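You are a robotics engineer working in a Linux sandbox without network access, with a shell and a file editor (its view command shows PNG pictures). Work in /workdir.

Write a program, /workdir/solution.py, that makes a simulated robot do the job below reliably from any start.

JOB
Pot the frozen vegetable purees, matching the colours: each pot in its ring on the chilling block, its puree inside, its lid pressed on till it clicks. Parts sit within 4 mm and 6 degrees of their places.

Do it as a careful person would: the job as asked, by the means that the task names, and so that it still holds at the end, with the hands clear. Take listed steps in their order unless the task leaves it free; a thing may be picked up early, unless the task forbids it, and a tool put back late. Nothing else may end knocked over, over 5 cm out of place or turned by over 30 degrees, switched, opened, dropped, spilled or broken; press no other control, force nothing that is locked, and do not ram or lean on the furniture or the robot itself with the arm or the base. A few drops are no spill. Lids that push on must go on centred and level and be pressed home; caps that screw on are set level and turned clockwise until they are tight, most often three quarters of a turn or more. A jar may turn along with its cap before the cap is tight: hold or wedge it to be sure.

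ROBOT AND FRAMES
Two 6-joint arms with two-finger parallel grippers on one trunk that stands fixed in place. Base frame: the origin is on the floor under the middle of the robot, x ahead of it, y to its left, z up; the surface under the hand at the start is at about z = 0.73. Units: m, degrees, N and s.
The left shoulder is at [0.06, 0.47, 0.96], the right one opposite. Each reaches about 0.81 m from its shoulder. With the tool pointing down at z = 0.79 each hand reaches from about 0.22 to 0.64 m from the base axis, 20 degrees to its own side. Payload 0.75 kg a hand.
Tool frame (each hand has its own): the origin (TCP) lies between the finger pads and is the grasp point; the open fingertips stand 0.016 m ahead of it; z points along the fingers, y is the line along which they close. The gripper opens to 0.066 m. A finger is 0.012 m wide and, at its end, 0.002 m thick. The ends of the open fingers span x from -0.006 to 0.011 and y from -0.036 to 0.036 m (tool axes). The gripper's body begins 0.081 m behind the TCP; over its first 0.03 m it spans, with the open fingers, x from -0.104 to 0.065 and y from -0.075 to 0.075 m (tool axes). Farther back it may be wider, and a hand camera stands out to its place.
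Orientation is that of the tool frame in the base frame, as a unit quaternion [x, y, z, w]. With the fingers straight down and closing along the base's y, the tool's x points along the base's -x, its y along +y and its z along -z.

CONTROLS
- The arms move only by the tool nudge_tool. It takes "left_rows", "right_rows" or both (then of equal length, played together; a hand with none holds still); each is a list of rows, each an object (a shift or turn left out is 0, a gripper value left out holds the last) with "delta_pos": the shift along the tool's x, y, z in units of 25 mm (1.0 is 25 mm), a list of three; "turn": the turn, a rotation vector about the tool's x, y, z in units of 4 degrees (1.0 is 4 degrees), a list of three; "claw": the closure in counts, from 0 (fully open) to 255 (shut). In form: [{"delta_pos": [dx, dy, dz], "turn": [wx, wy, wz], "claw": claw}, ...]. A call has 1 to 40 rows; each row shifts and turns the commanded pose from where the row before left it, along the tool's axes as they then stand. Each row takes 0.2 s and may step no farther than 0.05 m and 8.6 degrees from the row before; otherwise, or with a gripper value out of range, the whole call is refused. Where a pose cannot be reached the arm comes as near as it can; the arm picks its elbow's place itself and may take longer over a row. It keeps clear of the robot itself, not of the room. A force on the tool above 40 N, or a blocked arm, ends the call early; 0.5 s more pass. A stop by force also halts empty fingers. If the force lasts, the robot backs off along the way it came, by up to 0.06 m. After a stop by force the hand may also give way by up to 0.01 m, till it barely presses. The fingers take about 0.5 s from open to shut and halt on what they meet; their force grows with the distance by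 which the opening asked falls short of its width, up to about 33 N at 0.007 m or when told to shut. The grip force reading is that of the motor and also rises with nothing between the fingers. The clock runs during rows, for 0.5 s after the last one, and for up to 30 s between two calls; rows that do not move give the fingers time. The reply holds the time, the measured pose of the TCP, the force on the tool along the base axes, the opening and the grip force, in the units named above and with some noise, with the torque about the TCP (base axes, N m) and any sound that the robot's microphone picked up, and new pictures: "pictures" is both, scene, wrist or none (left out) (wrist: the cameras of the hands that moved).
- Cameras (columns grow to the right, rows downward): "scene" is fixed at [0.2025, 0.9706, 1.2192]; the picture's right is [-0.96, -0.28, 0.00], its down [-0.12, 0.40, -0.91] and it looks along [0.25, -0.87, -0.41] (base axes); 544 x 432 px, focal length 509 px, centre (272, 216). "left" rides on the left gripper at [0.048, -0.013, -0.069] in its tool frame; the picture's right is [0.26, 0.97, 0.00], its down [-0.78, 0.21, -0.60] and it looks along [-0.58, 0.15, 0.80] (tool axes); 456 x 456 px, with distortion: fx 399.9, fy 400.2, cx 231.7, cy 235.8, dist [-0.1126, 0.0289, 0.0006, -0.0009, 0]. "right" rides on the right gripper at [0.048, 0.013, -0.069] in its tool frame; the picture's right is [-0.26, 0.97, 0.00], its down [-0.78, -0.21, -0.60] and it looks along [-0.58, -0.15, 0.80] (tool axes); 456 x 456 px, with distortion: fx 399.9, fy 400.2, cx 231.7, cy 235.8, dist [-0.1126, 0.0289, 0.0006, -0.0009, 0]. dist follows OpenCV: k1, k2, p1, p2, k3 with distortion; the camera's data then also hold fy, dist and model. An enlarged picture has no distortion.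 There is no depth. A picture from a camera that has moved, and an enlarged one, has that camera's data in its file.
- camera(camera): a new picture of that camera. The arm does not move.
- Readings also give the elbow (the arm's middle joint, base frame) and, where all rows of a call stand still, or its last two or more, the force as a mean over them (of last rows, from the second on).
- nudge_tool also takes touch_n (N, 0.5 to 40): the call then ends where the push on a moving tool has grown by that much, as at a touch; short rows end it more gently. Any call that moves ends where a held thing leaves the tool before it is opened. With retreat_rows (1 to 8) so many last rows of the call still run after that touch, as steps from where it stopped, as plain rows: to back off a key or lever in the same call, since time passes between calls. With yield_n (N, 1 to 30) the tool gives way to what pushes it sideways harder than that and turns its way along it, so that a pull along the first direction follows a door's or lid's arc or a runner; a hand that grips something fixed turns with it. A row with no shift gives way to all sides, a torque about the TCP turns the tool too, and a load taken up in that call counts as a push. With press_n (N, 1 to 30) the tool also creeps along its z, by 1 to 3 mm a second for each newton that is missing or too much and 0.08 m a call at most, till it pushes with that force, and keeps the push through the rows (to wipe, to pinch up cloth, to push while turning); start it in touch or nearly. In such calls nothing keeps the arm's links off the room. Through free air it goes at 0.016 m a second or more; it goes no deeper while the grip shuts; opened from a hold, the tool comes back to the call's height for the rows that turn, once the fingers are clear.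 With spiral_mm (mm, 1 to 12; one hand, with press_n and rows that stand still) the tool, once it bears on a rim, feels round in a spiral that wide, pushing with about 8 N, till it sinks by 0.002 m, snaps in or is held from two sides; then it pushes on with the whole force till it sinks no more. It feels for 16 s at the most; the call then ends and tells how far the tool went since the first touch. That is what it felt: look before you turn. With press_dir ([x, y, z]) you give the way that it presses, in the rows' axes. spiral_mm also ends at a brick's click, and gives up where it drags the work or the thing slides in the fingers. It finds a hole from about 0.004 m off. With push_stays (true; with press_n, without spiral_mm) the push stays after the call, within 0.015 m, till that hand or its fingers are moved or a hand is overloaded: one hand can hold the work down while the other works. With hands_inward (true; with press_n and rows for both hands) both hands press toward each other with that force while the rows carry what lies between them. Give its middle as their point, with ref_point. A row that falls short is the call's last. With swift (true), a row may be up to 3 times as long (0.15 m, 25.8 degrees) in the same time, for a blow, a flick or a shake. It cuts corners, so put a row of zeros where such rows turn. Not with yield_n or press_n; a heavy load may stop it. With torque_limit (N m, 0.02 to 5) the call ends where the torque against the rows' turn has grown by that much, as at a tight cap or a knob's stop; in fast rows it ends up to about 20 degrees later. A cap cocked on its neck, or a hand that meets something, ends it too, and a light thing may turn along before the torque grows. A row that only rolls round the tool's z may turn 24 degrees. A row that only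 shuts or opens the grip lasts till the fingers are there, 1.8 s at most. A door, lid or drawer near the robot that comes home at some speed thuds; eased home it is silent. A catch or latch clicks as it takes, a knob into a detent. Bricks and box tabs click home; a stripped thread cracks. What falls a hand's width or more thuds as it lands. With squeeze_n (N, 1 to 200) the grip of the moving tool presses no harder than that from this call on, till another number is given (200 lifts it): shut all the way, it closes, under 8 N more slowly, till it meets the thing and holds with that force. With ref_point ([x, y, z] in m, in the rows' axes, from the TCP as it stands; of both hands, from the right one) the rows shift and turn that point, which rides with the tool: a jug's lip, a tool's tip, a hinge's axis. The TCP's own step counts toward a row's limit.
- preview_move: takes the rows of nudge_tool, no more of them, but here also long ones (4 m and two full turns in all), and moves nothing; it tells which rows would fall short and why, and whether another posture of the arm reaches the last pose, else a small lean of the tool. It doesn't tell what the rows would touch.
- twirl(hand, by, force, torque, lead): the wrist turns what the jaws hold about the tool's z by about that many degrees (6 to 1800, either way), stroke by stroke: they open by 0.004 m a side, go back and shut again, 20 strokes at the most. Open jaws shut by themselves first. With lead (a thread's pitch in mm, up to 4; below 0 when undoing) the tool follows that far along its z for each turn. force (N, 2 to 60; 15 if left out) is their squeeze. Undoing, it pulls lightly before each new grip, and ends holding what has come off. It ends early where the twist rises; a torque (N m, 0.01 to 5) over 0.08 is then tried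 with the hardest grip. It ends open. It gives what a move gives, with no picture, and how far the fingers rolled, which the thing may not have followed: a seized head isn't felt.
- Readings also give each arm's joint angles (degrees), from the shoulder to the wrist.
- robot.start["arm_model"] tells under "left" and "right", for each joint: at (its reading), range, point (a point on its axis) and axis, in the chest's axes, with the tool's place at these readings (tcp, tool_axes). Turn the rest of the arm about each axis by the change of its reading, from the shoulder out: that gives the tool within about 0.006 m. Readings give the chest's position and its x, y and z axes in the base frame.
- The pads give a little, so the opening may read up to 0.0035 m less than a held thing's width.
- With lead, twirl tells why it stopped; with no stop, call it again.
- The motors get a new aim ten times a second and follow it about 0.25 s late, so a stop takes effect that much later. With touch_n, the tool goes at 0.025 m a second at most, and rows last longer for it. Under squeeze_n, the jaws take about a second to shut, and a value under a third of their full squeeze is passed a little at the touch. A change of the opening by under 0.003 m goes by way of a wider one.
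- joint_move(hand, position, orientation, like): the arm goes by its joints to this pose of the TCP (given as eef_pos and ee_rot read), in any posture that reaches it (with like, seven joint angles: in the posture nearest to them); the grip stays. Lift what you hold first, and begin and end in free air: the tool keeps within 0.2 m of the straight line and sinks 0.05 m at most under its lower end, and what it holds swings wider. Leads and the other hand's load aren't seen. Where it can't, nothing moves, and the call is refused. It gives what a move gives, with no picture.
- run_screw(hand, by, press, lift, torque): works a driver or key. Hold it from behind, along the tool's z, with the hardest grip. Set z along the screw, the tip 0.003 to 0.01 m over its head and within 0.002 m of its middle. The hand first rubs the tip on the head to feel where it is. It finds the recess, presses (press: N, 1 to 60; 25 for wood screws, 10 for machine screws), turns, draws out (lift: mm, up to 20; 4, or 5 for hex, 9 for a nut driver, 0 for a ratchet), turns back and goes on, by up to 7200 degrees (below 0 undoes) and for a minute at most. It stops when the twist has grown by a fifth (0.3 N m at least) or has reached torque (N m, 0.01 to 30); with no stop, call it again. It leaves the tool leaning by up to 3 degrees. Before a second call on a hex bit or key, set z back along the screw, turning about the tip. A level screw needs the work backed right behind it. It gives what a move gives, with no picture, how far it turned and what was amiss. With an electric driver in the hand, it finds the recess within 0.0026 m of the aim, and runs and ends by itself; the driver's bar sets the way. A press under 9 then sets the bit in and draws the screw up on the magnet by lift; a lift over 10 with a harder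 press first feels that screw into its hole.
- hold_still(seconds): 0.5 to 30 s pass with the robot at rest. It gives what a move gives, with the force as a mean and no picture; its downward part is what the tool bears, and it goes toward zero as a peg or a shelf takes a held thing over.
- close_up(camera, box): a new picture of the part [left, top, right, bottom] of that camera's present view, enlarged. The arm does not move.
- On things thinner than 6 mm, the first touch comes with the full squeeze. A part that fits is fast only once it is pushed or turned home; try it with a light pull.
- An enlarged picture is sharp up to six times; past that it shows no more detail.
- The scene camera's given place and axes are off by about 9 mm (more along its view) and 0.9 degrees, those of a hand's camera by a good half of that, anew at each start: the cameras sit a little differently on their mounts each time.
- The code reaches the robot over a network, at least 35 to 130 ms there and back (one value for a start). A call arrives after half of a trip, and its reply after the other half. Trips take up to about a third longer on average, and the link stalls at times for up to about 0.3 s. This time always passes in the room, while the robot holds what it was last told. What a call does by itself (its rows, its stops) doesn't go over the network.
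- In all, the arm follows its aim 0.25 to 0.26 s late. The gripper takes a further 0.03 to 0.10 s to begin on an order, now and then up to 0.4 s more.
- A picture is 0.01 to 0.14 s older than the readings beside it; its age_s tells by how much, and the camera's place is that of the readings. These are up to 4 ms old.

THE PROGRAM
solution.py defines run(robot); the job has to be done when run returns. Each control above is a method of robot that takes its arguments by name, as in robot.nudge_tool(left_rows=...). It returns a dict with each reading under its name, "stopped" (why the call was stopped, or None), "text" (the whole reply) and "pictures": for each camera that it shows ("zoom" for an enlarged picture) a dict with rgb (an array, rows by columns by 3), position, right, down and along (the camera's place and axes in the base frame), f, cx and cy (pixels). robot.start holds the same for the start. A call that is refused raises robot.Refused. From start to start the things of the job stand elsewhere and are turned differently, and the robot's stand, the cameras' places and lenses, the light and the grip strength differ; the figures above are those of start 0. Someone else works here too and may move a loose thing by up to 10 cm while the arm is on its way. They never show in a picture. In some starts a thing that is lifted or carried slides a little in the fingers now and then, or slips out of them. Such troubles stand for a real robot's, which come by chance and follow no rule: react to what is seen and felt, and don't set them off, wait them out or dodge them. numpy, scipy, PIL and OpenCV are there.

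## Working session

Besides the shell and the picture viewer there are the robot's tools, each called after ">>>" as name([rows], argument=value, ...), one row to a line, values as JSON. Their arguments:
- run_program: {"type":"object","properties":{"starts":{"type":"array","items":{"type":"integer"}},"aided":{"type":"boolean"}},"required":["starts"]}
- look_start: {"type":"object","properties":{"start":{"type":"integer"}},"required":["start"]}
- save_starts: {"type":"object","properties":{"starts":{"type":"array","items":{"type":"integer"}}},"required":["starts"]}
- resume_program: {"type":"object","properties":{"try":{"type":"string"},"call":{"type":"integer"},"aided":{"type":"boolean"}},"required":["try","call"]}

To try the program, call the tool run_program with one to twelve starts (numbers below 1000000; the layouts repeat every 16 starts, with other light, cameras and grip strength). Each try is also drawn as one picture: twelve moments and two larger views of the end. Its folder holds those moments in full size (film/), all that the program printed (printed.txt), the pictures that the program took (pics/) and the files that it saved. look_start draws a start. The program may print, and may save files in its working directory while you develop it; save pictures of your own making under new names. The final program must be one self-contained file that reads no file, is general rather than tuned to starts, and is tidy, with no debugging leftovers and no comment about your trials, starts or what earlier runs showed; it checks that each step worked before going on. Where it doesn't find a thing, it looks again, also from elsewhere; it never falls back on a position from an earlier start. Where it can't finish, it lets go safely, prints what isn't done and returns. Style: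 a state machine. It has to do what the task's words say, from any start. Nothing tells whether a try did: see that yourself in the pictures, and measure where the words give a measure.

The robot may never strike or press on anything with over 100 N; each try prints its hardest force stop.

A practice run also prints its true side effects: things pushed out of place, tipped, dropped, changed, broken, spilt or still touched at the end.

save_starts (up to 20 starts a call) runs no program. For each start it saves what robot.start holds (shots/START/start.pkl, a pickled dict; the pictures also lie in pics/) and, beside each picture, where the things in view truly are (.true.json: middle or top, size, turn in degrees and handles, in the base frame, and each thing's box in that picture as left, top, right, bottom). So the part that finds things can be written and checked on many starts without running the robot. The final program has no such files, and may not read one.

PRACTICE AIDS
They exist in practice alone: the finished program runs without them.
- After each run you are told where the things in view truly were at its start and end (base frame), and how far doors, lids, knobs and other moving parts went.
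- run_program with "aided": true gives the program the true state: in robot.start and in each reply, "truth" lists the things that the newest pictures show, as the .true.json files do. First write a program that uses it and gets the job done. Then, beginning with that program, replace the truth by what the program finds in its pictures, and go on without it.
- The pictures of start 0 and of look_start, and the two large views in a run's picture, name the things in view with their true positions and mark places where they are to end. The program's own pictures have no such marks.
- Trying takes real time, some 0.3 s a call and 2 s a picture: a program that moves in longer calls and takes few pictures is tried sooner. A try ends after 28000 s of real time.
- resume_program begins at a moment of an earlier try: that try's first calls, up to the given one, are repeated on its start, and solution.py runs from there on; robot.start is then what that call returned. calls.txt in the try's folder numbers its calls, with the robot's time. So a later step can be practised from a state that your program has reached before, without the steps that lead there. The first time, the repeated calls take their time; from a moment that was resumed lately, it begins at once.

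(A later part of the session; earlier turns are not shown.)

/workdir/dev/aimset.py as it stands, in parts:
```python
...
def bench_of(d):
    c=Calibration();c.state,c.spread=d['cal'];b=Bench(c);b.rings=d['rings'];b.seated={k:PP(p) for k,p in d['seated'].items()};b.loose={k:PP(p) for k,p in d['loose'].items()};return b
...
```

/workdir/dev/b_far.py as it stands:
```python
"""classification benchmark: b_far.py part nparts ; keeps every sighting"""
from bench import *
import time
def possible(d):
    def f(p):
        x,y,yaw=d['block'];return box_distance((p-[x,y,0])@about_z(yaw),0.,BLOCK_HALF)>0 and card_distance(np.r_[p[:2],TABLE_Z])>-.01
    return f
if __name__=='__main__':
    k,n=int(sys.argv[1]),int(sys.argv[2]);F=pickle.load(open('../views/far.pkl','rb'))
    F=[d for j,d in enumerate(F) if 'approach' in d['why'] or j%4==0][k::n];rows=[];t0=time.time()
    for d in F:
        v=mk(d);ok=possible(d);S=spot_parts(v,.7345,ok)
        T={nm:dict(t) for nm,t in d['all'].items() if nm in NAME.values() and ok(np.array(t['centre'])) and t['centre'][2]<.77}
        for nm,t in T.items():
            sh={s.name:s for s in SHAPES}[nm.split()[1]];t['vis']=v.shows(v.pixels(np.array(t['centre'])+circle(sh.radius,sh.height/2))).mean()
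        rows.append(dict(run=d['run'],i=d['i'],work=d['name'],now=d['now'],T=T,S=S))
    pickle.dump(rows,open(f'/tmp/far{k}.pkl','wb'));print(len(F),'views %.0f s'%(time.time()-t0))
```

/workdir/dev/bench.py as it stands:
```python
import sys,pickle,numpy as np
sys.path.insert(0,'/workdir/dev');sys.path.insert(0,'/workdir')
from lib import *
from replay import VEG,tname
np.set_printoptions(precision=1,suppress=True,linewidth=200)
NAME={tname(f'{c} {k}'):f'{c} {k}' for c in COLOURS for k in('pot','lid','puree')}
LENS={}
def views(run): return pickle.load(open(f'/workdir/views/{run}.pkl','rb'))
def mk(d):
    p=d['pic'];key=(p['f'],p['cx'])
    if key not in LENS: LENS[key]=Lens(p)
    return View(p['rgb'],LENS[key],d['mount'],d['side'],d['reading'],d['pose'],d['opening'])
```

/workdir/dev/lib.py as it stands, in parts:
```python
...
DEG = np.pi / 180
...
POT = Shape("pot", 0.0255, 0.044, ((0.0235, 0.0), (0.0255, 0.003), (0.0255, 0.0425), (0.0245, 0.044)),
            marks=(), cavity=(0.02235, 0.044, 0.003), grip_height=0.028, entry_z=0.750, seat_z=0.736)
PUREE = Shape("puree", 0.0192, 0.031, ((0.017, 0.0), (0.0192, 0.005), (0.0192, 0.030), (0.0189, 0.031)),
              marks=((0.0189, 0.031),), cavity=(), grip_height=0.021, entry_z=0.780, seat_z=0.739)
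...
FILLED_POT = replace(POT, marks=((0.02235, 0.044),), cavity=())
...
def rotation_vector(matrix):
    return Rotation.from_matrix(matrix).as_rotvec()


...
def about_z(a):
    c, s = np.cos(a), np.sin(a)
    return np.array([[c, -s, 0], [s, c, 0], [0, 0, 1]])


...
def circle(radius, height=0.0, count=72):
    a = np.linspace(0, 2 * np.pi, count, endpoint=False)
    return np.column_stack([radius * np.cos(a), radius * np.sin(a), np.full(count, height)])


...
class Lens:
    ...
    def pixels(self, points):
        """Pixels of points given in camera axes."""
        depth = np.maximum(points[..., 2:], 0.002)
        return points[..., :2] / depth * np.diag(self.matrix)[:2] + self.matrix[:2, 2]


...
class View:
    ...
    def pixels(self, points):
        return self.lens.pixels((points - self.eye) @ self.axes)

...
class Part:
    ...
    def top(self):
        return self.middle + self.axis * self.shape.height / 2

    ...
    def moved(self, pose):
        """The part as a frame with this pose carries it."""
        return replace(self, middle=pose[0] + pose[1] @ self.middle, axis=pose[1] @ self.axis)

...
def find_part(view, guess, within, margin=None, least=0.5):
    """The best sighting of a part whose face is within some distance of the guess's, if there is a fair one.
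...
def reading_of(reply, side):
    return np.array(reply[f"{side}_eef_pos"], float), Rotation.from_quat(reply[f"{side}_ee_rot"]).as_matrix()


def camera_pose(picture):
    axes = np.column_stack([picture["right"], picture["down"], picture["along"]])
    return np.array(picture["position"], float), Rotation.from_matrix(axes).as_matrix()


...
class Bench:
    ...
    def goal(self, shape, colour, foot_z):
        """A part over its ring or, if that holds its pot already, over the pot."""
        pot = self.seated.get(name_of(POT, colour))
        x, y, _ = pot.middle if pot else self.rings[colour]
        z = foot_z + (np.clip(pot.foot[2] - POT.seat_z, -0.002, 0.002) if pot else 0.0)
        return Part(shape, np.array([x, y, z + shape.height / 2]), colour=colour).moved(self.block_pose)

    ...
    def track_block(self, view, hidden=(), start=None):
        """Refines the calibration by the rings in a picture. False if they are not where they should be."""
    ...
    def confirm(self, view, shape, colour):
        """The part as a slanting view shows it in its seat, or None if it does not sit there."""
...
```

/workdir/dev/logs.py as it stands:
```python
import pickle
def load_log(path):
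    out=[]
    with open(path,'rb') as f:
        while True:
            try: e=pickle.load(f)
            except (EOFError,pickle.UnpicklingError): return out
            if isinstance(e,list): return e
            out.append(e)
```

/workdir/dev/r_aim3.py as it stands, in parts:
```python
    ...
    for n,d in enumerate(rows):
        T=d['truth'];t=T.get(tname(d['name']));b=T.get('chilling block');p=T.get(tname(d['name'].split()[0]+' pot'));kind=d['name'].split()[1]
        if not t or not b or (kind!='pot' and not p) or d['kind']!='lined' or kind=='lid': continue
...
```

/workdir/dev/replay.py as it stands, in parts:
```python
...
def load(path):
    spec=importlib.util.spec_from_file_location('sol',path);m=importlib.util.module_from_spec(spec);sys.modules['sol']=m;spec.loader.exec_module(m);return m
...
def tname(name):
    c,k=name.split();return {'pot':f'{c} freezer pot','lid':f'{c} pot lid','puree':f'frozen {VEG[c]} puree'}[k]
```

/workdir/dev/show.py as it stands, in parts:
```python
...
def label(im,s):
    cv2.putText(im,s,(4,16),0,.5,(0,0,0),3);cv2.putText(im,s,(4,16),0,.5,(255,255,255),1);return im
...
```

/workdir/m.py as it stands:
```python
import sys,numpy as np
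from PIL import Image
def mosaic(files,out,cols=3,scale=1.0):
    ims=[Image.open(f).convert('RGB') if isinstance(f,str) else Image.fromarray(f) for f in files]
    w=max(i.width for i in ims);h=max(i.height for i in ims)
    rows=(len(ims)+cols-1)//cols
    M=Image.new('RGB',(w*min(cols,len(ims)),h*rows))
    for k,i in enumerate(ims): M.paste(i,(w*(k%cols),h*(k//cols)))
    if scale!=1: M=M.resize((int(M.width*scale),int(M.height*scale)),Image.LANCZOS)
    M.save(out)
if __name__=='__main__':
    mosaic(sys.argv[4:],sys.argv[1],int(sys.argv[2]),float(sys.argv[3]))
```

```bash
cd /workdir/dev; python3 - <<'EOF'
from replay import *
from lib import *
np.set_printoptions(precision=1,suppress=True,linewidth=200,formatter={'float':lambda x:'%5.1f'%x})
for s in (0,9,10,11,13):
    log=load_log(f'/workdir/runs/016_start{s}/log.pkl');M={'left':[],'right':[]}
    def mount(rep,pic,side):
        (p,R),(e,A)=reading_of(rep,side),camera_pose(pic);return R.T@(e-p),R.T@A
    for i,(m,k,rep) in enumerate(log):
        if m=='camera': M[k['camera']].append(mount(prev,rep['pictures'][k['camera']],k['camera']))
        elif not isinstance(rep,str): prev=rep
    for side in M:
        g=mount(log[0][2],log[0][2]['pictures'][side],side);A=np.array([np.r_[m[0]*1000,rotation_vector(m[1]@g[1].T)/DEG] for m in M[side]])
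        print(s,side,'start',g[0]*1000,'later median',np.median(A,0),'std',A.std(0))
EOF
```

```text
0 left start [ 46.6 -12.3 -70.2] later median [ 48.3 -13.5 -69.7  -0.2  -0.0   0.0] std [  0.4   0.4   0.3   0.1   0.1   0.1]
0 right start [ 47.5  12.6 -69.2] later median [ 47.7  12.8 -69.3  -0.1  -0.0  -0.1] std [  0.2   0.2   0.2   0.1   0.1   0.1]
9 left start [ 47.2 -13.0 -69.9] later median [ 48.7 -12.8 -69.3   0.0   0.2   0.1] std [  0.4   0.4   0.3   0.1   0.1   0.0]
9 right start [ 48.0  12.7 -69.2] later median [ 47.7  12.7 -69.4  -0.1   0.1  -0.1] std [  0.2   0.2   0.2   0.1   0.1   0.1]
10 left start [ 48.1 -11.8 -70.2] later median [ 47.3 -12.5 -70.4   0.1   0.0   0.1] std [  0.3   0.5   0.2   0.1   0.1   0.0]
10 right start [ 47.4  13.0 -69.0] later median [ 47.9  12.6 -69.2   0.0   0.2  -0.0] std [  0.2   0.2   0.2   0.1   0.1   0.1]
11 left start [ 49.1 -13.2 -69.8] later median [ 48.2 -11.7 -69.9  -0.1   0.1  -0.1] std [  0.6   0.4   0.4   0.1   0.1   0.1]
11 right start [ 47.8  12.9 -69.3] later median [ 47.8  12.5 -69.2  -0.0  -0.2   0.0] std [  0.2   0.2   0.2   0.1   0.1   0.1]
13 left start [ 47.6 -11.3 -70.1] later median [ 47.5 -13.3 -70.2   0.0   0.0   0.1] std [  0.5   0.4   0.3   0.1   0.1   0.0]
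13 right start [ 47.7  12.9 -69.4] later median [ 47.8  12.7 -69.2   0.1   0.1  -0.0] std [  0.2   0.2   0.2   0.1   0.1   0.0]
```

```bash
cd /workdir/dev; cat > r_seat.py <<'EOF'
from aimset import *
import glob
np.set_printoptions(precision=2,suppress=True,linewidth=200)
E={}
for f in sorted(glob.glob('/workdir/views/aim_016*')):
  for d in pickle.load(open(f,'rb')):
    if not d['why'].startswith('look_at') or d['name'].endswith('lid'): continue
    v=mk(d);b=bench_of(d);c,k=d['name'].split();T=d['truth'];t=T.get(tname(c+' pot'));tb=T['chilling block']
    if not t or not b.track_block(v,[PP(p) for p in d['hidden']]): continue
    g=b.goal(POT,c,POT.seat_z);s=find_part(v,g if k=='pot' else replace(g,shape=FILLED_POT),.006,None,.4)
    if not s: print('none',f[-8:],d['i']);continue
    blk=b.calibration.block;off=np.r_[np.array(tb['centre'][:2])-blk[:2],0];true=np.array(t['centre'])-off
    ray=s.part.top-v.eye;R=about_z(np.arctan2(ray[1],ray[0]));lev=s.part.middle+ray*(.780-s.part.top[2])/ray[2]
    row=np.r_[(s.part.middle-true)@R*1000,((lev-true)@R)[:2]*1000,np.arctan2(np.hypot(*ray[:2]),-ray[2])/DEG]
    E.setdefault(k,[]).append(row)
    tp=T.get(tname(c+' puree'))
    if k=='puree' and tp:
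        p=b.confirm(v,PUREE,c)
        if p: E.setdefault('u',[]).append(((p.middle-b.seated[c+' pot'].moved(b.block_pose).middle-np.array(tp['centre'])+t['centre'])@R*1000)[:2])
for k,A in E.items(): A=np.array(A);print(k,len(A),A.mean(0),A.std(0))
EOF
python3 r_seat.py
```

```text
none art0.pkl 353
pot 36 [-0.11 -0.02  1.28  0.32 -0.02 18.51] [0.47 0.56 0.43 0.45 0.56 0.41]
puree 36 [-0.29  0.08  0.94  0.04  0.08 19.2 ] [0.62 0.79 0.53 0.58 0.79 0.49]
u 36 [-0.48 -0.11] [1.27 2.01]
```

```bash
cd /workdir/dev; cat > r_u.py <<'EOF'
from aimset import *
import glob
from show import label
np.set_printoptions(precision=1,suppress=True,linewidth=200)
ims=[]
for f in sorted(glob.glob('/workdir/views/aim_016*')):
  for d in pickle.load(open(f,'rb')):
    if not d['why'].startswith('look_at') or not d['name'].endswith('puree'): continue
    v=mk(d);b=bench_of(d);c,k=d['name'].split();T=d['truth'];t=T.get(tname(c+' pot'));tp=T.get(tname(c+' puree'))
    if not t or not tp or not b.track_block(v,[PP(p) for p in d['hidden']]): continue
    p=b.confirm(v,PUREE,c)
    if not p: print('none',f[-8:],d['i']);continue
    u=(p.middle-b.seated[c+' pot'].moved(b.block_pose).middle)[:2]*1000;tu=(np.array(tp['centre'])-t['centre'])[:2]*1000
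    if np.linalg.norm(u-tu)>1.5:
        print(f[-8:-4],d['i'],c,u,tu,tp['tilt'],tp['centre'][2])
        x,y=v.pixels(p.top).astype(int);im=cv2.resize(np.clip(255*(v.rgb[y-70:y+70,x-70:x+70]/255)**.7,0,255).astype(np.uint8),None,fx=3,fy=3,interpolation=cv2.INTER_CUBIC)
        for q in (v.pixels(p.top+circle(.0189,0,24))-[x-70,y-70])*3+1: cv2.circle(im,(int(q[0]),int(q[1])),1,(0,255,255),-1)
        ims.append(label(im,'%s %d'%(f[-8:-4],d['i'])))
mosaic(ims[:8],'../v/a.png',4,.8)
EOF
python3 r_u.py
```

```text
none art0.pkl 353
art0 382 white [ 2. -1.] [-1. -2.] 0 0.755
art0 408 yellow [ 3. -1.] [ 0. -1.] 0 0.755
rt10 326 orange [3. 1.] [0. 1.] 0 0.755
rt10 374 white [ 0. -3.] [2. 2.] 0 0.755
rt10 396 yellow [ 3. -1.] [ 0. -1.] 0 0.755
rt11 240 green [-3.  0.] [-2. -2.] 0 0.755
rt13 307 white [2. 1.] [0. 2.] 0 0.755
art5 278 red [2. 0.] [0. 0.] 0 0.755
art5 304 green [ 3. -1.] [-1.  3.] 0 0.755
art5 331 orange [-2. -4.] [ 0. -2.] 0 0.755
art5 389 white [ 2. -2.] [ 0. -1.] 0 0.755
art5 416 yellow [ 3. -1.] [-1. -1.] 0 0.755
art9 315 green [-2. -1.] [0. 0.] 0 0.755
art9 365 orange [ 3. -1.] [ 0. -1.] 0 0.755
art9 418 white [ 3. -1.] [-2. -3.] 0 0.755
art9 442 yellow [-2.  0.] [ 0. -1.] 0 0.755
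```

View /workdir/v/a.png

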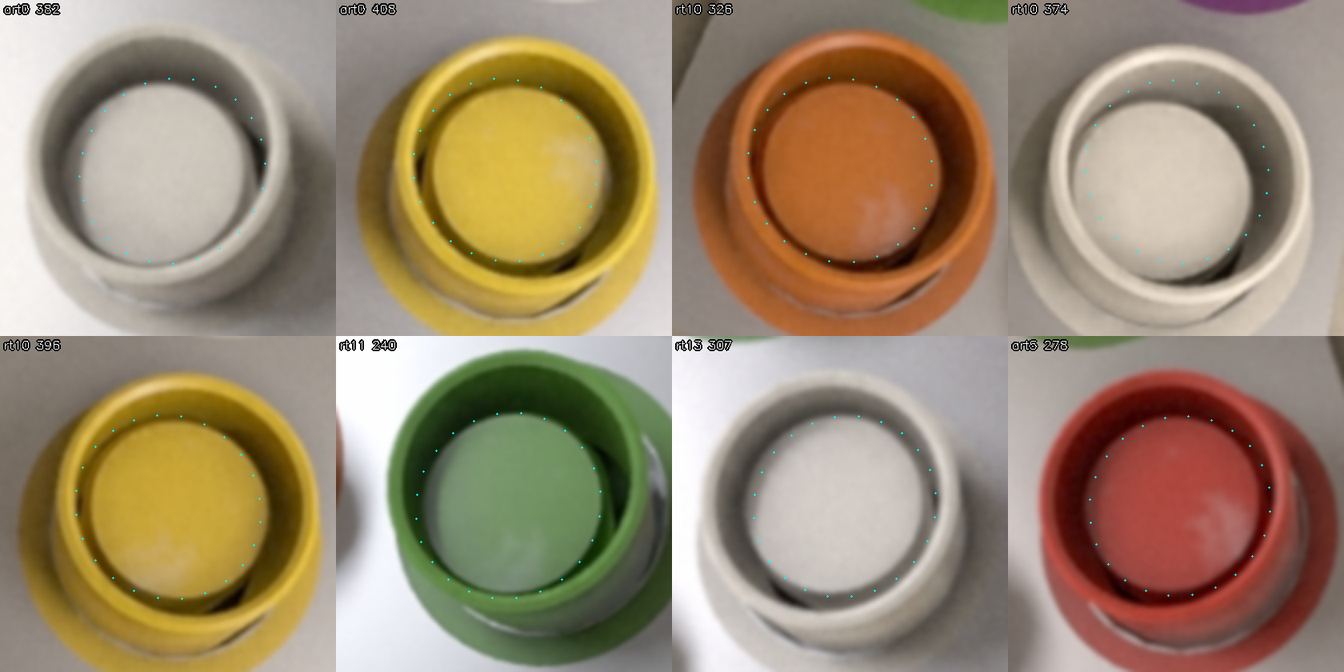

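```bash
cd /workdir; ls; wc -l src/*.py; cat build.sh; cat src/a_base.py
```

```text
__pycache__
build.sh
dev
m.py
mos.py
pics
runs
shots
snaps
solution.py
src
src_014
start0
tab.py
v
views
  279 src/a_base.py
  215 src/b_view.py
  313 src/c_scene.py
  243 src/d_hand.py
  145 src/e_bench.py
  171 src/f_plan.py
  409 src/g_job.py
 1775 total
#!/bin/bash
# build.sh            -> final file;  build.sh dev [extra.py] -> with recording (and another run())
cd /workdir; cat src/[a-z]_*.py > dev/lib.py
cp dev/lib.py solution.py; echo "def note(*a): pass" >> dev/lib.py
if [ "$1" = dev ]; then
  [ -n "$2" ] && cat "$2" >> solution.py
  cat dev/rec.py | sed 1d >> solution.py; echo "run = recorded(run)" >> solution.py
fi
python3 -m py_compile solution.py
"""Pots six frozen purees: each pot in its ring, its puree inside, its lid pressed on.

The hands work leaning outward with their cameras on top, so that each camera looks down between
its fingers. Every part is found and measured as a solid of revolution fitted to picture edges.
A part that no single arm can both fetch and deliver is set down between the arms and taken anew.
Units are metres and radians; poses are (position, rotation matrix) pairs in the base frame.
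"""
from collections import Counter, defaultdict
from contextlib import suppress
from copy import copy
from dataclasses import dataclass, field, replace
from enum import Enum, auto
from functools import cache
from itertools import product

import cv2
import numpy as np
from scipy.optimize import linear_sum_assignment
from scipy.spatial.transform import Rotation

DEG = np.pi / 180
UP = np.array([0.0, 0.0, 1.0])

# ---------------------------------------------------------------- the work

TABLE_Z = 0.730
BOARD_Z = 0.739
BOARDS = [(np.array([0.533, y]), np.array([0.142, 0.140])) for y in (0.305, -0.305)]  # middle and half size
WALL_Y = -0.632
CARD_FOOT_X, CARD_HALF_WIDTH, CARD_LEAN = 0.683, 0.215, 27 * DEG
BLOCK_Z = 0.750
BLOCK_HALF = np.array([0.125, 0.085])
RING_CENTRES = np.array([[x, y, 0.0] for y in (0.0421, -0.0421) for x in (0.0823, 0.0, -0.0823)])
RING_OUTER, RING_INNER = 0.0345, 0.0276
COLOURS = ("red", "green", "orange", "purple", "white", "yellow")  # in the instruction card's order
HUES = {"red": 0.0, "orange": 23.0, "yellow": 47.0, "green": 100.0, "purple": 288.0}


@dataclass(frozen=True)
class Shape:
    """A solid of revolution; heights on it count from its underside."""
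    name: str
    radius: float
    height: float
    profile: tuple      # (radius, height) of the circles whose hull it is, from the bottom up
    marks: tuple        # (radius, height) of the circles that show on its top
    cavity: tuple       # its radius and the heights of its mouth and its floor, if there is one
    grip_height: float  # where the lowest corner of the fingertips goes
    entry_z: float      # z of its underside where it enters its seat,
    seat_z: float       # and where it then rests


POT = Shape("pot", 0.0255, 0.044, ((0.0235, 0.0), (0.0255, 0.003), (0.0255, 0.0425), (0.0245, 0.044)),
            marks=(), cavity=(0.02235, 0.044, 0.003), grip_height=0.028, entry_z=0.750, seat_z=0.736)
PUREE = Shape("puree", 0.0192, 0.031, ((0.017, 0.0), (0.0192, 0.005), (0.0192, 0.030), (0.0189, 0.031)),
              marks=((0.0189, 0.031),), cavity=(), grip_height=0.021, entry_z=0.780, seat_z=0.739)
LID = Shape("lid", 0.0287, 0.0155, ((0.0287, 0.0), (0.0287, 0.013), (0.027, 0.0155)),
            marks=((0.0194, 0.0155), (0.0210, 0.0155)), cavity=(0.0258, 0.0, 0.012),
            grip_height=0.005, entry_z=0.780, seat_z=0.770)
SHAPES = (POT, PUREE, LID)
FILLED_POT = replace(POT, marks=((0.02235, 0.044),), cavity=())

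# ---------------------------------------------------------------- the robot

SHOULDERS = {"left": np.array([0.06, 0.47, 0.96]), "right": np.array([0.06, -0.47, 0.96])}
UPPER_ARM, FOREARM, HAND_LENGTH, ELBOW_BEND = 0.3059, 0.300, 0.1998, 11.31 * DEG
FULL_OPENING = 0.066
# The edge of one finger as its camera sees it, in tool axes, with y counted from the pad.
FINGER_EDGE = np.array([[0.0144, 0.0171, -0.0189], [0.0075, 0.0016, 0.016], [0.0075, 0.0, 0.016],
                        [-0.0025, 0.0, 0.016], [-0.0185, 0.0044, -0.0289]])
FINGER_ROOT = np.array([[x, y, -0.050] for x in (0.028, -0.027) for y in (0.007, 0.028)])
FINGER_CORNER = np.array([-0.0025, 0.0, 0.016])
# Points on the open hand, in tool axes, each with the room it needs around it.
HAND_HULL = np.array([[x, side * y, z, room] for side in (1, -1) for xs, ys, z, room in (
    ((-0.005, 0.008), (0.035,), 0.016, 0.001),              # fingertips
    ((-0.012, 0.012), (0.036, 0.044), -0.006, 0.003),       # fingers
    ((-0.019, 0.015), (0.038, 0.051), -0.028, 0.003),
    ((-0.028, 0.028), (0.040, 0.061), -0.050, 0.005),
    ((-0.024, 0.033), (0.015, 0.045, 0.076), -0.075, 0.008),  # rail
    ((-0.104, -0.08, -0.055), (0.007, 0.022), -0.097, 0.010),  # housing
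    ((-0.114,), (0.007, 0.022), -0.122, 0.010),
    ((0.066,), (0.022,), -0.075, 0.010),                    # camera
    ((-0.045, 0.045), (0.035,), -0.200, 0.010),             # wrist
) for x in xs for y in ys])
PLATFORM_X, PLATFORM_Z = 0.19, 0.85


# ---------------------------------------------------------------- geometry

def unit(v):
    return v / np.linalg.norm(v, axis=-1, keepdims=True)


def rotation(vector):
    return cv2.Rodrigues(np.array(vector, float))[0]


def rotation_vector(matrix):
    return Rotation.from_matrix(matrix).as_rotvec()


def about_y(a):
    c, s = np.cos(a), np.sin(a)
    return np.array([[c, 0, s], [0, 1, 0], [-s, 0, c]])


def about_z(a):
    c, s = np.cos(a), np.sin(a)
    return np.array([[c, -s, 0], [s, c, 0], [0, 0, 1]])


def cross(a, b):
    return np.array([a[1] * b[2] - a[2] * b[1], a[2] * b[0] - a[0] * b[2], a[0] * b[1] - a[1] * b[0]])


def angle_between(a, b):
    return np.arctan2(np.linalg.norm(cross(a, b)), np.dot(a, b))


def swing(a, b):
    """The shortest rotation that takes direction a to direction b."""
    normal = cross(a, b) + [1e-12, 0, 0]
    return rotation(unit(normal) * angle_between(a, b))


def circle(radius, height=0.0, count=72):
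    a = np.linspace(0, 2 * np.pi, count, endpoint=False)
    return np.column_stack([radius * np.cos(a), radius * np.sin(a), np.full(count, height)])


def flat_distance(a, b):
    return float(np.hypot(a[0] - b[0], a[1] - b[1]))


def raised(pose, rise, direction=UP):
    return pose[0] + rise * direction, pose[1]


def leaning(heading, lean):
    """Tool axes for fingers that point down and, by `lean`, toward `heading`, with the camera on top."""
    return about_z(heading) @ about_y(-lean) @ np.diag([1.0, -1.0, -1.0])


def box_distance(points, middle, half):
    """How far points lie outside a level rectangle; below zero inside it."""
    beyond = np.abs(points[..., :2] - middle) - half
    return np.linalg.norm(np.maximum(beyond, 0), axis=-1) + np.minimum(beyond.max(axis=-1), 0)


def ground_under(place):
    return BOARD_Z if min(box_distance(place, *board) for board in BOARDS) < 0 else TABLE_Z


def card_distance(points):
    """How far points lie in front of the instruction card, or beside it."""
    ahead = CARD_FOOT_X + (points[..., 2] - TABLE_Z) * np.tan(CARD_LEAN) - points[..., 0]
    return np.maximum(ahead * np.cos(CARD_LEAN), np.abs(points[..., 1]) - CARD_HALF_WIDTH)


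def wall_distance(points):
    return points[..., 1] - WALL_Y


def hull_at(pose):
    return HAND_HULL[:, :3] @ pose[1].T + pose[0]


# ---------------------------------------------------------------- kinematics

def bearing(side, point):
    offset = point - SHOULDERS[side]
    return np.arctan2(offset[1], offset[0])


def chain(side, q):
    """The six joint axes, a point on each, and the tool's pose, at joint angles q."""
    waist = about_z(q[0])
    shoulder = SHOULDERS[side]
    elbow = shoulder + waist @ about_y(q[1] + ELBOW_BEND) @ UP * UPPER_ARM
    forearm = waist @ about_y(q[1] + q[2])
    wrist = elbow + forearm[:, 2] * FOREARM
    rolled = forearm @ about_z(q[3])
    tool = rolled @ about_y(q[4]) @ about_z(q[5])
    axes = np.array([UP, waist[:, 1], waist[:, 1], forearm[:, 2], rolled[:, 1], tool[:, 2]])
    return axes, np.array([shoulder, shoulder, elbow, wrist, wrist, wrist]), (wrist + HAND_LENGTH * tool[:, 2], tool)


def forward(side, q):
    return chain(side, q)[2]


def jacobian(side, q):
    axes, points, (tcp, _) = chain(side, q)
    return np.vstack([np.cross(axes, tcp - points).T, axes.T])


def arm_angles(out, up):
    """Shoulder and elbow angles that put the wrist so far out from and above the shoulder."""
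    bend = np.arccos(np.clip((out ** 2 + up ** 2 - UPPER_ARM ** 2 - FOREARM ** 2) / (2 * UPPER_ARM * FOREARM), -1, 1))
    rise = np.arctan2(out, up) - np.arctan2(FOREARM * np.sin(bend), UPPER_ARM + FOREARM * np.cos(bend))
    return rise - ELBOW_BEND, bend + ELBOW_BEND


def inverse(side, pose):
    """Joint angles for a pose; beyond reach, the arm is stretched toward it."""
    position, tool = pose
    wrist = position - HAND_LENGTH * tool[:, 2] - SHOULDERS[side]
    waist = np.arctan2(wrist[1], wrist[0])
    shoulder, elbow = arm_angles(np.hypot(wrist[0], wrist[1]), wrist[2])
    m = (about_z(waist) @ about_y(shoulder + elbow)).T @ tool
    return np.array([waist, shoulder, elbow, np.arctan2(m[1, 2], m[0, 2]),
                     np.arccos(np.clip(m[2, 2], -1, 1)), np.arctan2(m[2, 1], -m[2, 0])])


class Calibration:
    """Running estimate of where the block stands and of how both arms' readings differ from the truth.

    Each arm's error is linear in joint offsets, joint sag, and offsets of its hand and its base.
    """
    TERMS = 22
    UNMODELLED = np.diag(np.r_[[0.0004] * 3, [0.15 * DEG] * 3, [1e-6] * 3] ** 2)

    def __init__(self):
        self.forget()

    def forget(self):
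        self.state = np.zeros(2 * self.TERMS + 3)
        self.spread = np.eye(len(self.state))

    @property
    def block(self):
        return self.state[-3:]

    def release_block(self, guess):
        """Forgets the block's place and starts again from a rough (x, y, yaw)."""
        self.state[-3:] = guess
        self.spread[-3:], self.spread[:, -3:] = 0, 0
        self.spread[-3:, -3:] = np.diag([0.03 ** 2, 0.03 ** 2, (10 * DEG) ** 2])

    def loosen_block(self):
        """Allows for the block having been nudged."""
        self.spread[-3:, -3:] += np.diag([0.0006 ** 2, 0.0006 ** 2, (0.2 * DEG) ** 2])

    def sensitivity(self, side, reading):
        """The map from the state to the hand's shift, the hand's turn and the block's place."""
        position, tool = reading
        joints = jacobian(side, inverse(side, reading))
        eye, zero = np.eye(3), np.zeros((3, 3))
        terms = np.hstack([joints * [0.012, 0.012, 0.012, 0.035, 0.035, 0.035], (joints * joints[2])[:, 1:5] * 0.02,
                           np.vstack([tool * 0.002, zero]), np.vstack([zero, tool * 0.015]),
                           np.vstack([eye * 0.003, zero]),
                           np.vstack([np.cross(eye, position - SHOULDERS[side]).T, eye]) * 0.006])
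        matrix = np.zeros((9, len(self.state)))
        first = 0 if side == "left" else self.TERMS
        matrix[:6, first:first + self.TERMS] = terms
        matrix[6:, -3:] = eye
        return matrix

    def expect(self, side, reading):
        matrix = self.sensitivity(side, reading)
        return matrix @ self.state, matrix @ self.spread @ matrix.T + self.UNMODELLED

    def absorb(self, side, reading, fitted, fitted_spread):
        """Takes in a picture's fit that began from `expect`."""
        expected, spread = self.expect(side, reading)
        gain = np.linalg.solve(spread, self.sensitivity(side, reading) @ self.spread).T
        self.state = self.state + gain @ (fitted - expected)
        self.spread = self.spread - gain @ (spread - fitted_spread) @ gain.T

    def true_pose(self, side, reading):
        error = self.sensitivity(side, reading) @ self.state
        return reading[0] + error[:3], rotation(error[3:6]) @ reading[1]

    def reading_for(self, side, pose, rounds=3):
        reading = pose
        for _ in range(rounds):
            error = self.sensitivity(side, reading) @ self.state
            reading = pose[0] - error[:3], rotation(-error[3:6]) @ pose[1]
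        return reading
```

```bash
cd /workdir; cat src/b_view.py
```

```text
# ---------------------------------------------------------------- pictures

class Lens:
    """Turns one camera's pictures into pinhole pictures."""
    MARGIN = 20

    def __init__(self, picture):
        height, width = picture["rgb"].shape[:2]
        given = np.array([[picture["f"], 0, picture["cx"]], [0, picture.get("fy", picture["f"]), picture["cy"]], [0, 0, 1]])
        self.matrix = given + [[0, 0, self.MARGIN], [0, 0, self.MARGIN], [0, 0, 0]]
        size = (width + 2 * self.MARGIN, height + 2 * self.MARGIN)
        distortion = np.array(picture.get("dist", np.zeros(5)), float)
        self.maps = cv2.initUndistortRectifyMap(given, distortion, None, self.matrix, size, cv2.CV_32FC1)
        u, v = self.maps
        self.valid = ((u > 2) & (u < width - 3) & (v > 2) & (v < height - 3)).astype(np.uint8)

    def straighten(self, rgb):
        return cv2.remap(np.asarray(rgb, np.float32), *self.maps, cv2.INTER_LINEAR, borderMode=cv2.BORDER_REPLICATE)

    def pixels(self, points):
        """Pixels of points given in camera axes."""
        depth = np.maximum(points[..., 2:], 0.002)
        return points[..., :2] / depth * np.diag(self.matrix)[:2] + self.matrix[:2, 2]


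def sample(image, pixels, interpolation=cv2.INTER_LINEAR):
    grid = np.asarray(pixels, np.float32)
    if grid.ndim == 2:
        return sample(image, grid[:, None], interpolation)[:, 0]
    return cv2.remap(image, grid, None, interpolation, borderMode=cv2.BORDER_CONSTANT)


def opponent(rgb):
    """Brightness and two colour differences, the latter stressed since shadows hardly change them."""
    return cv2.transform(rgb, np.array([[0.33, 0.34, 0.33], [1.0, -1.0, 0.0], [0.5, 0.5, -1.0]], np.float32))


def finger_points(points, opening):
    """Points of one finger, for both fingers."""
    shifted = points + [0, opening / 2, 0]
    return shifted, shifted * [1, -1, 1]


class View:
    """A hand camera's picture, where it was taken from, and which of its pixels nothing hides."""

    def __init__(self, rgb, lens, mount, side, reading, pose, opening):
        self.lens, self.mount, self.side, self.reading, self.opening = lens, mount, side, reading, opening
        self.rgb = cv2.GaussianBlur(lens.straighten(rgb), (0, 0), 0.7)
        self.channels = opponent(self.rgb)
        self.set_pose(pose)
        self.clear = lens.valid.copy()
        for finger in finger_points(np.vstack([FINGER_EDGE, FINGER_ROOT]), opening):
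            self.hide(finger @ pose[1].T + pose[0])
        steps = np.linalg.norm(self.channels[::3, 1:] - self.channels[::3, :-1], axis=2)
        self.grain = max(float(np.median(steps[self.clear[::3, 1:] > 0])), 0.5)

    def set_pose(self, pose):
        self.pose = pose
        self.eye, self.axes = pose[0] + pose[1] @ self.mount[0], pose[1] @ self.mount[1]

    def pixels(self, points):
        return self.lens.pixels((points - self.eye) @ self.axes)

    def hide(self, points, margin=3):
        """Marks the convex body with these corners as being in the way."""
        ahead = points[(points - self.eye) @ self.axes[:, 2] > 0.002]
        if len(ahead) >= 3:
            hull = cv2.convexHull(np.clip(self.pixels(ahead), -2e4, 2e4).round().astype(np.int32))
            cv2.fillConvexPoly(self.clear, hull, 0)
            cv2.polylines(self.clear, [hull], True, 0, 2 * margin)

    def without(self, bodies):
        """A copy in which these convex bodies are hidden as well."""
        other = copy(self)
        other.clear = self.clear.copy()
        for points in bodies:
            other.hide(points)
        return other

    def shows(self, pixels):
        return sample(self.clear, pixels, cv2.INTER_NEAREST) > 0

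    def colours(self, points):
        pixels = self.pixels(points)
        return sample(self.rgb, pixels)[self.shows(pixels)]

    def edges(self, pixels, normals, reach):
        """Offset along each normal of the clearest edge within `reach` pixels, and its strength in grains."""
        offsets = np.arange(-reach - 1.0, reach + 1.01, 0.5)
        along = normals[:, ::-1] * [1, -1]
        line = pixels[:, None] + offsets[None, :, None] * normals[:, None]
        profile = sum(sample(self.channels, line + shift * along[:, None]) for shift in (-1.5, 0, 1.5)) / 3
        slope = np.linalg.norm(profile[:, 2:] - profile[:, :-2], axis=2)
        inner = slope[:, 1:-1]
        peaks = (inner >= slope[:, :-2]) & (inner > slope[:, 2:]) & self.shows(line[:, 2:-2])
        best = np.argmax(peaks * inner / (1 + (offsets[2:-2] / reach) ** 2), axis=1)
        rows = np.arange(len(best))
        before, top, after = slope[rows, best], slope[rows, best + 1], slope[rows, best + 2]
        found = offsets[best + 2] + 0.25 * (before - after) / np.minimum(before - 2 * top + after, -1e-6)
        return np.clip(found, -reach, reach), peaks[rows, best] * top / self.grain


CHANCE = 0.35  # how much an arbitrary point seems to lie on an edge


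@dataclass
class Fit:
    values: np.ndarray
    spread: np.ndarray
    support: dict   # per curve: the share of its visible points that lie on an edge
    seen: dict      # per curve: the share of its points that are visible
    evidence: float  # how many more points lie on clear edges than chance would have it


def fit_edges(views, curves, placement, prior, spread, reaches, start=None):
    """Adjusts parameters until a body's curves lie on picture edges.

    `placement(view, values)` gives the body's (rotation, shift) into camera axes, and
    `curves(view, rotation, shift)` its visible curves by name, each as (points, tangents) in body axes.
    """
    values = np.array(prior if start is None else start, float)
    stiffness = np.linalg.inv(spread)
    steps = np.eye(len(values)) * 1e-5
    information, support, seen, evidence = stiffness, {}, {}, 0.0

    def pixels_at(view, trial, points):
        turn, shift = placement(view, trial)
        return view.lens.pixels(points @ turn.T + shift)

    for reach in reaches:
        rows, gaps, weights, tally = [], [], [], {}
        for view in views:
            named = curves(view, *placement(view, values))
            names = np.concatenate([[name] * len(points) for name, (points, _) in named.items()])
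            points, tangents = (np.vstack(part) for part in zip(*named.values()))
            pixels = pixels_at(view, values, points)
            visible = view.shows(pixels)
            on_edge = np.zeros(len(points), bool)
            if visible.any():
                points, tangents, pixels = points[visible], tangents[visible], pixels[visible]
                normals = unit(pixels_at(view, values, points + 1e-5 * tangents) - pixels + 1e-12)[:, ::-1] * [1, -1]
                gap, strength = view.edges(pixels, normals, reach)
                rows.append(np.column_stack([((pixels_at(view, values + step, points) - pixels) * normals).sum(1) / 1e-5
                                             for step in steps]))
                gaps.append(gap)
                weights.append(strength ** 2 / (strength ** 2 + 4.0))
                on_edge[visible] = (strength > 1.5) & (np.abs(gap) < reach / 2)
            for name in named:
                mine = names == name
                tally[name] = tally.get(name, 0) + np.array([mine.sum(), visible[mine].sum(), on_edge[mine].sum()])
        support = {name: hits / max(shown, 1) for name, (_, shown, hits) in tally.items()}
        seen = {name: shown / max(total, 1) for name, (total, shown, _) in tally.items()}
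        if not rows:
            break
        slope, gap, weight = np.vstack(rows), np.concatenate(gaps), np.concatenate(weights)
        evidence = float(np.sum(weight / (1 + (2 * gap / reach) ** 4) - CHANCE))
        change = np.zeros(len(values))
        for width in (0.5, 0.3, 0.2):
            trust = weight / (1 + ((gap - slope @ change) / max(width * reach, 0.5)) ** 2)
            information = stiffness + slope.T @ (slope * trust[:, None])
            change = np.linalg.solve(information, slope.T @ (trust * gap) + stiffness @ (prior - values))
        values = values + change
    return Fit(values, np.linalg.inv(information), support, seen, evidence)


def polyline(corners, spacing):
    """Points and tangents along straight pieces, sparing the corners."""
    points, tangents = [], []
    for a, b in zip(corners[:-1], corners[1:]):
        count = int(np.linalg.norm(b - a) / spacing)
        points.append(a + np.outer((np.arange(count) + 0.5) / max(count, 1), b - a))
        tangents.append(np.tile(unit(b - a), (count, 1)))
    return np.vstack(points), np.vstack(tangents)


@cache
def round_curve(radius, height, spacing=0.002):
    points = circle(radius, height, round(2 * np.pi * radius / spacing))
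    return points, np.cross(UP, points) / radius


def locate_camera(views, given):
    """The camera's true mount, from the outline of the fingers in pictures taken at one opening."""
    fingers = [polyline(edge, 0.0012) for edge in finger_points(FINGER_EDGE, views[0].opening)]
    points, tangents = (np.vstack(part) for part in zip(*fingers))
    lens = views[0].lens
    bare = [copy(view) for view in views]
    for view in bare:
        view.clear = lens.valid
    pixels = lens.pixels((points - given[0]) @ given[1])
    outward = unit(lens.pixels((points + 1e-5 * tangents - given[0]) @ given[1]) - pixels)[:, ::-1] * [1, -1]
    outward[len(points) // 2:] *= -1
    outward *= -np.sign(outward[len(points) // 2 - 1, 0])
    light = cv2.GaussianBlur(np.log(np.mean([view.rgb.max(2) for view in views], axis=0) + 15), (0, 0), 2)
    across, deep = np.arange(-0.016, 0.0161, 0.001), np.arange(-0.030, 0.0301, 0.002)
    best = (-np.inf, None)
    for depth in deep:
        shifts = np.array(list(product(across, across, [depth])))
        trial = lens.pixels(((points - given[0]) @ given[1])[None] - shifts[:, None])
        outside, inside = trial + 4 * outward, trial - 4 * outward
        shown = sample(lens.valid, outside, cv2.INTER_NEAREST) * sample(lens.valid, inside, cv2.INTER_NEAREST)
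        score = (np.clip(sample(light, outside) - sample(light, inside), -0.6, 0.6) * shown).sum(1)
        if score.max() > best[0]:
            best = score.max(), given[1] @ shifts[score.argmax()]

    def placement(_, values):
        axes = rotation(values[3:]) @ given[1]
        return axes.T, -axes.T @ (given[0] + values[:3])

    fit = fit_edges(bare, lambda *_: {"fingers": (points, tangents)}, placement, np.zeros(6),
                    np.diag([0.01 ** 2] * 3 + [(0.3 * DEG) ** 2] * 3), (8, 5, 3, 2, 2), np.r_[best[1], 0, 0, 0])
    return (given[0] + fit.values[:3], rotation(fit.values[3:]) @ given[1]), fit.support["fingers"]
```

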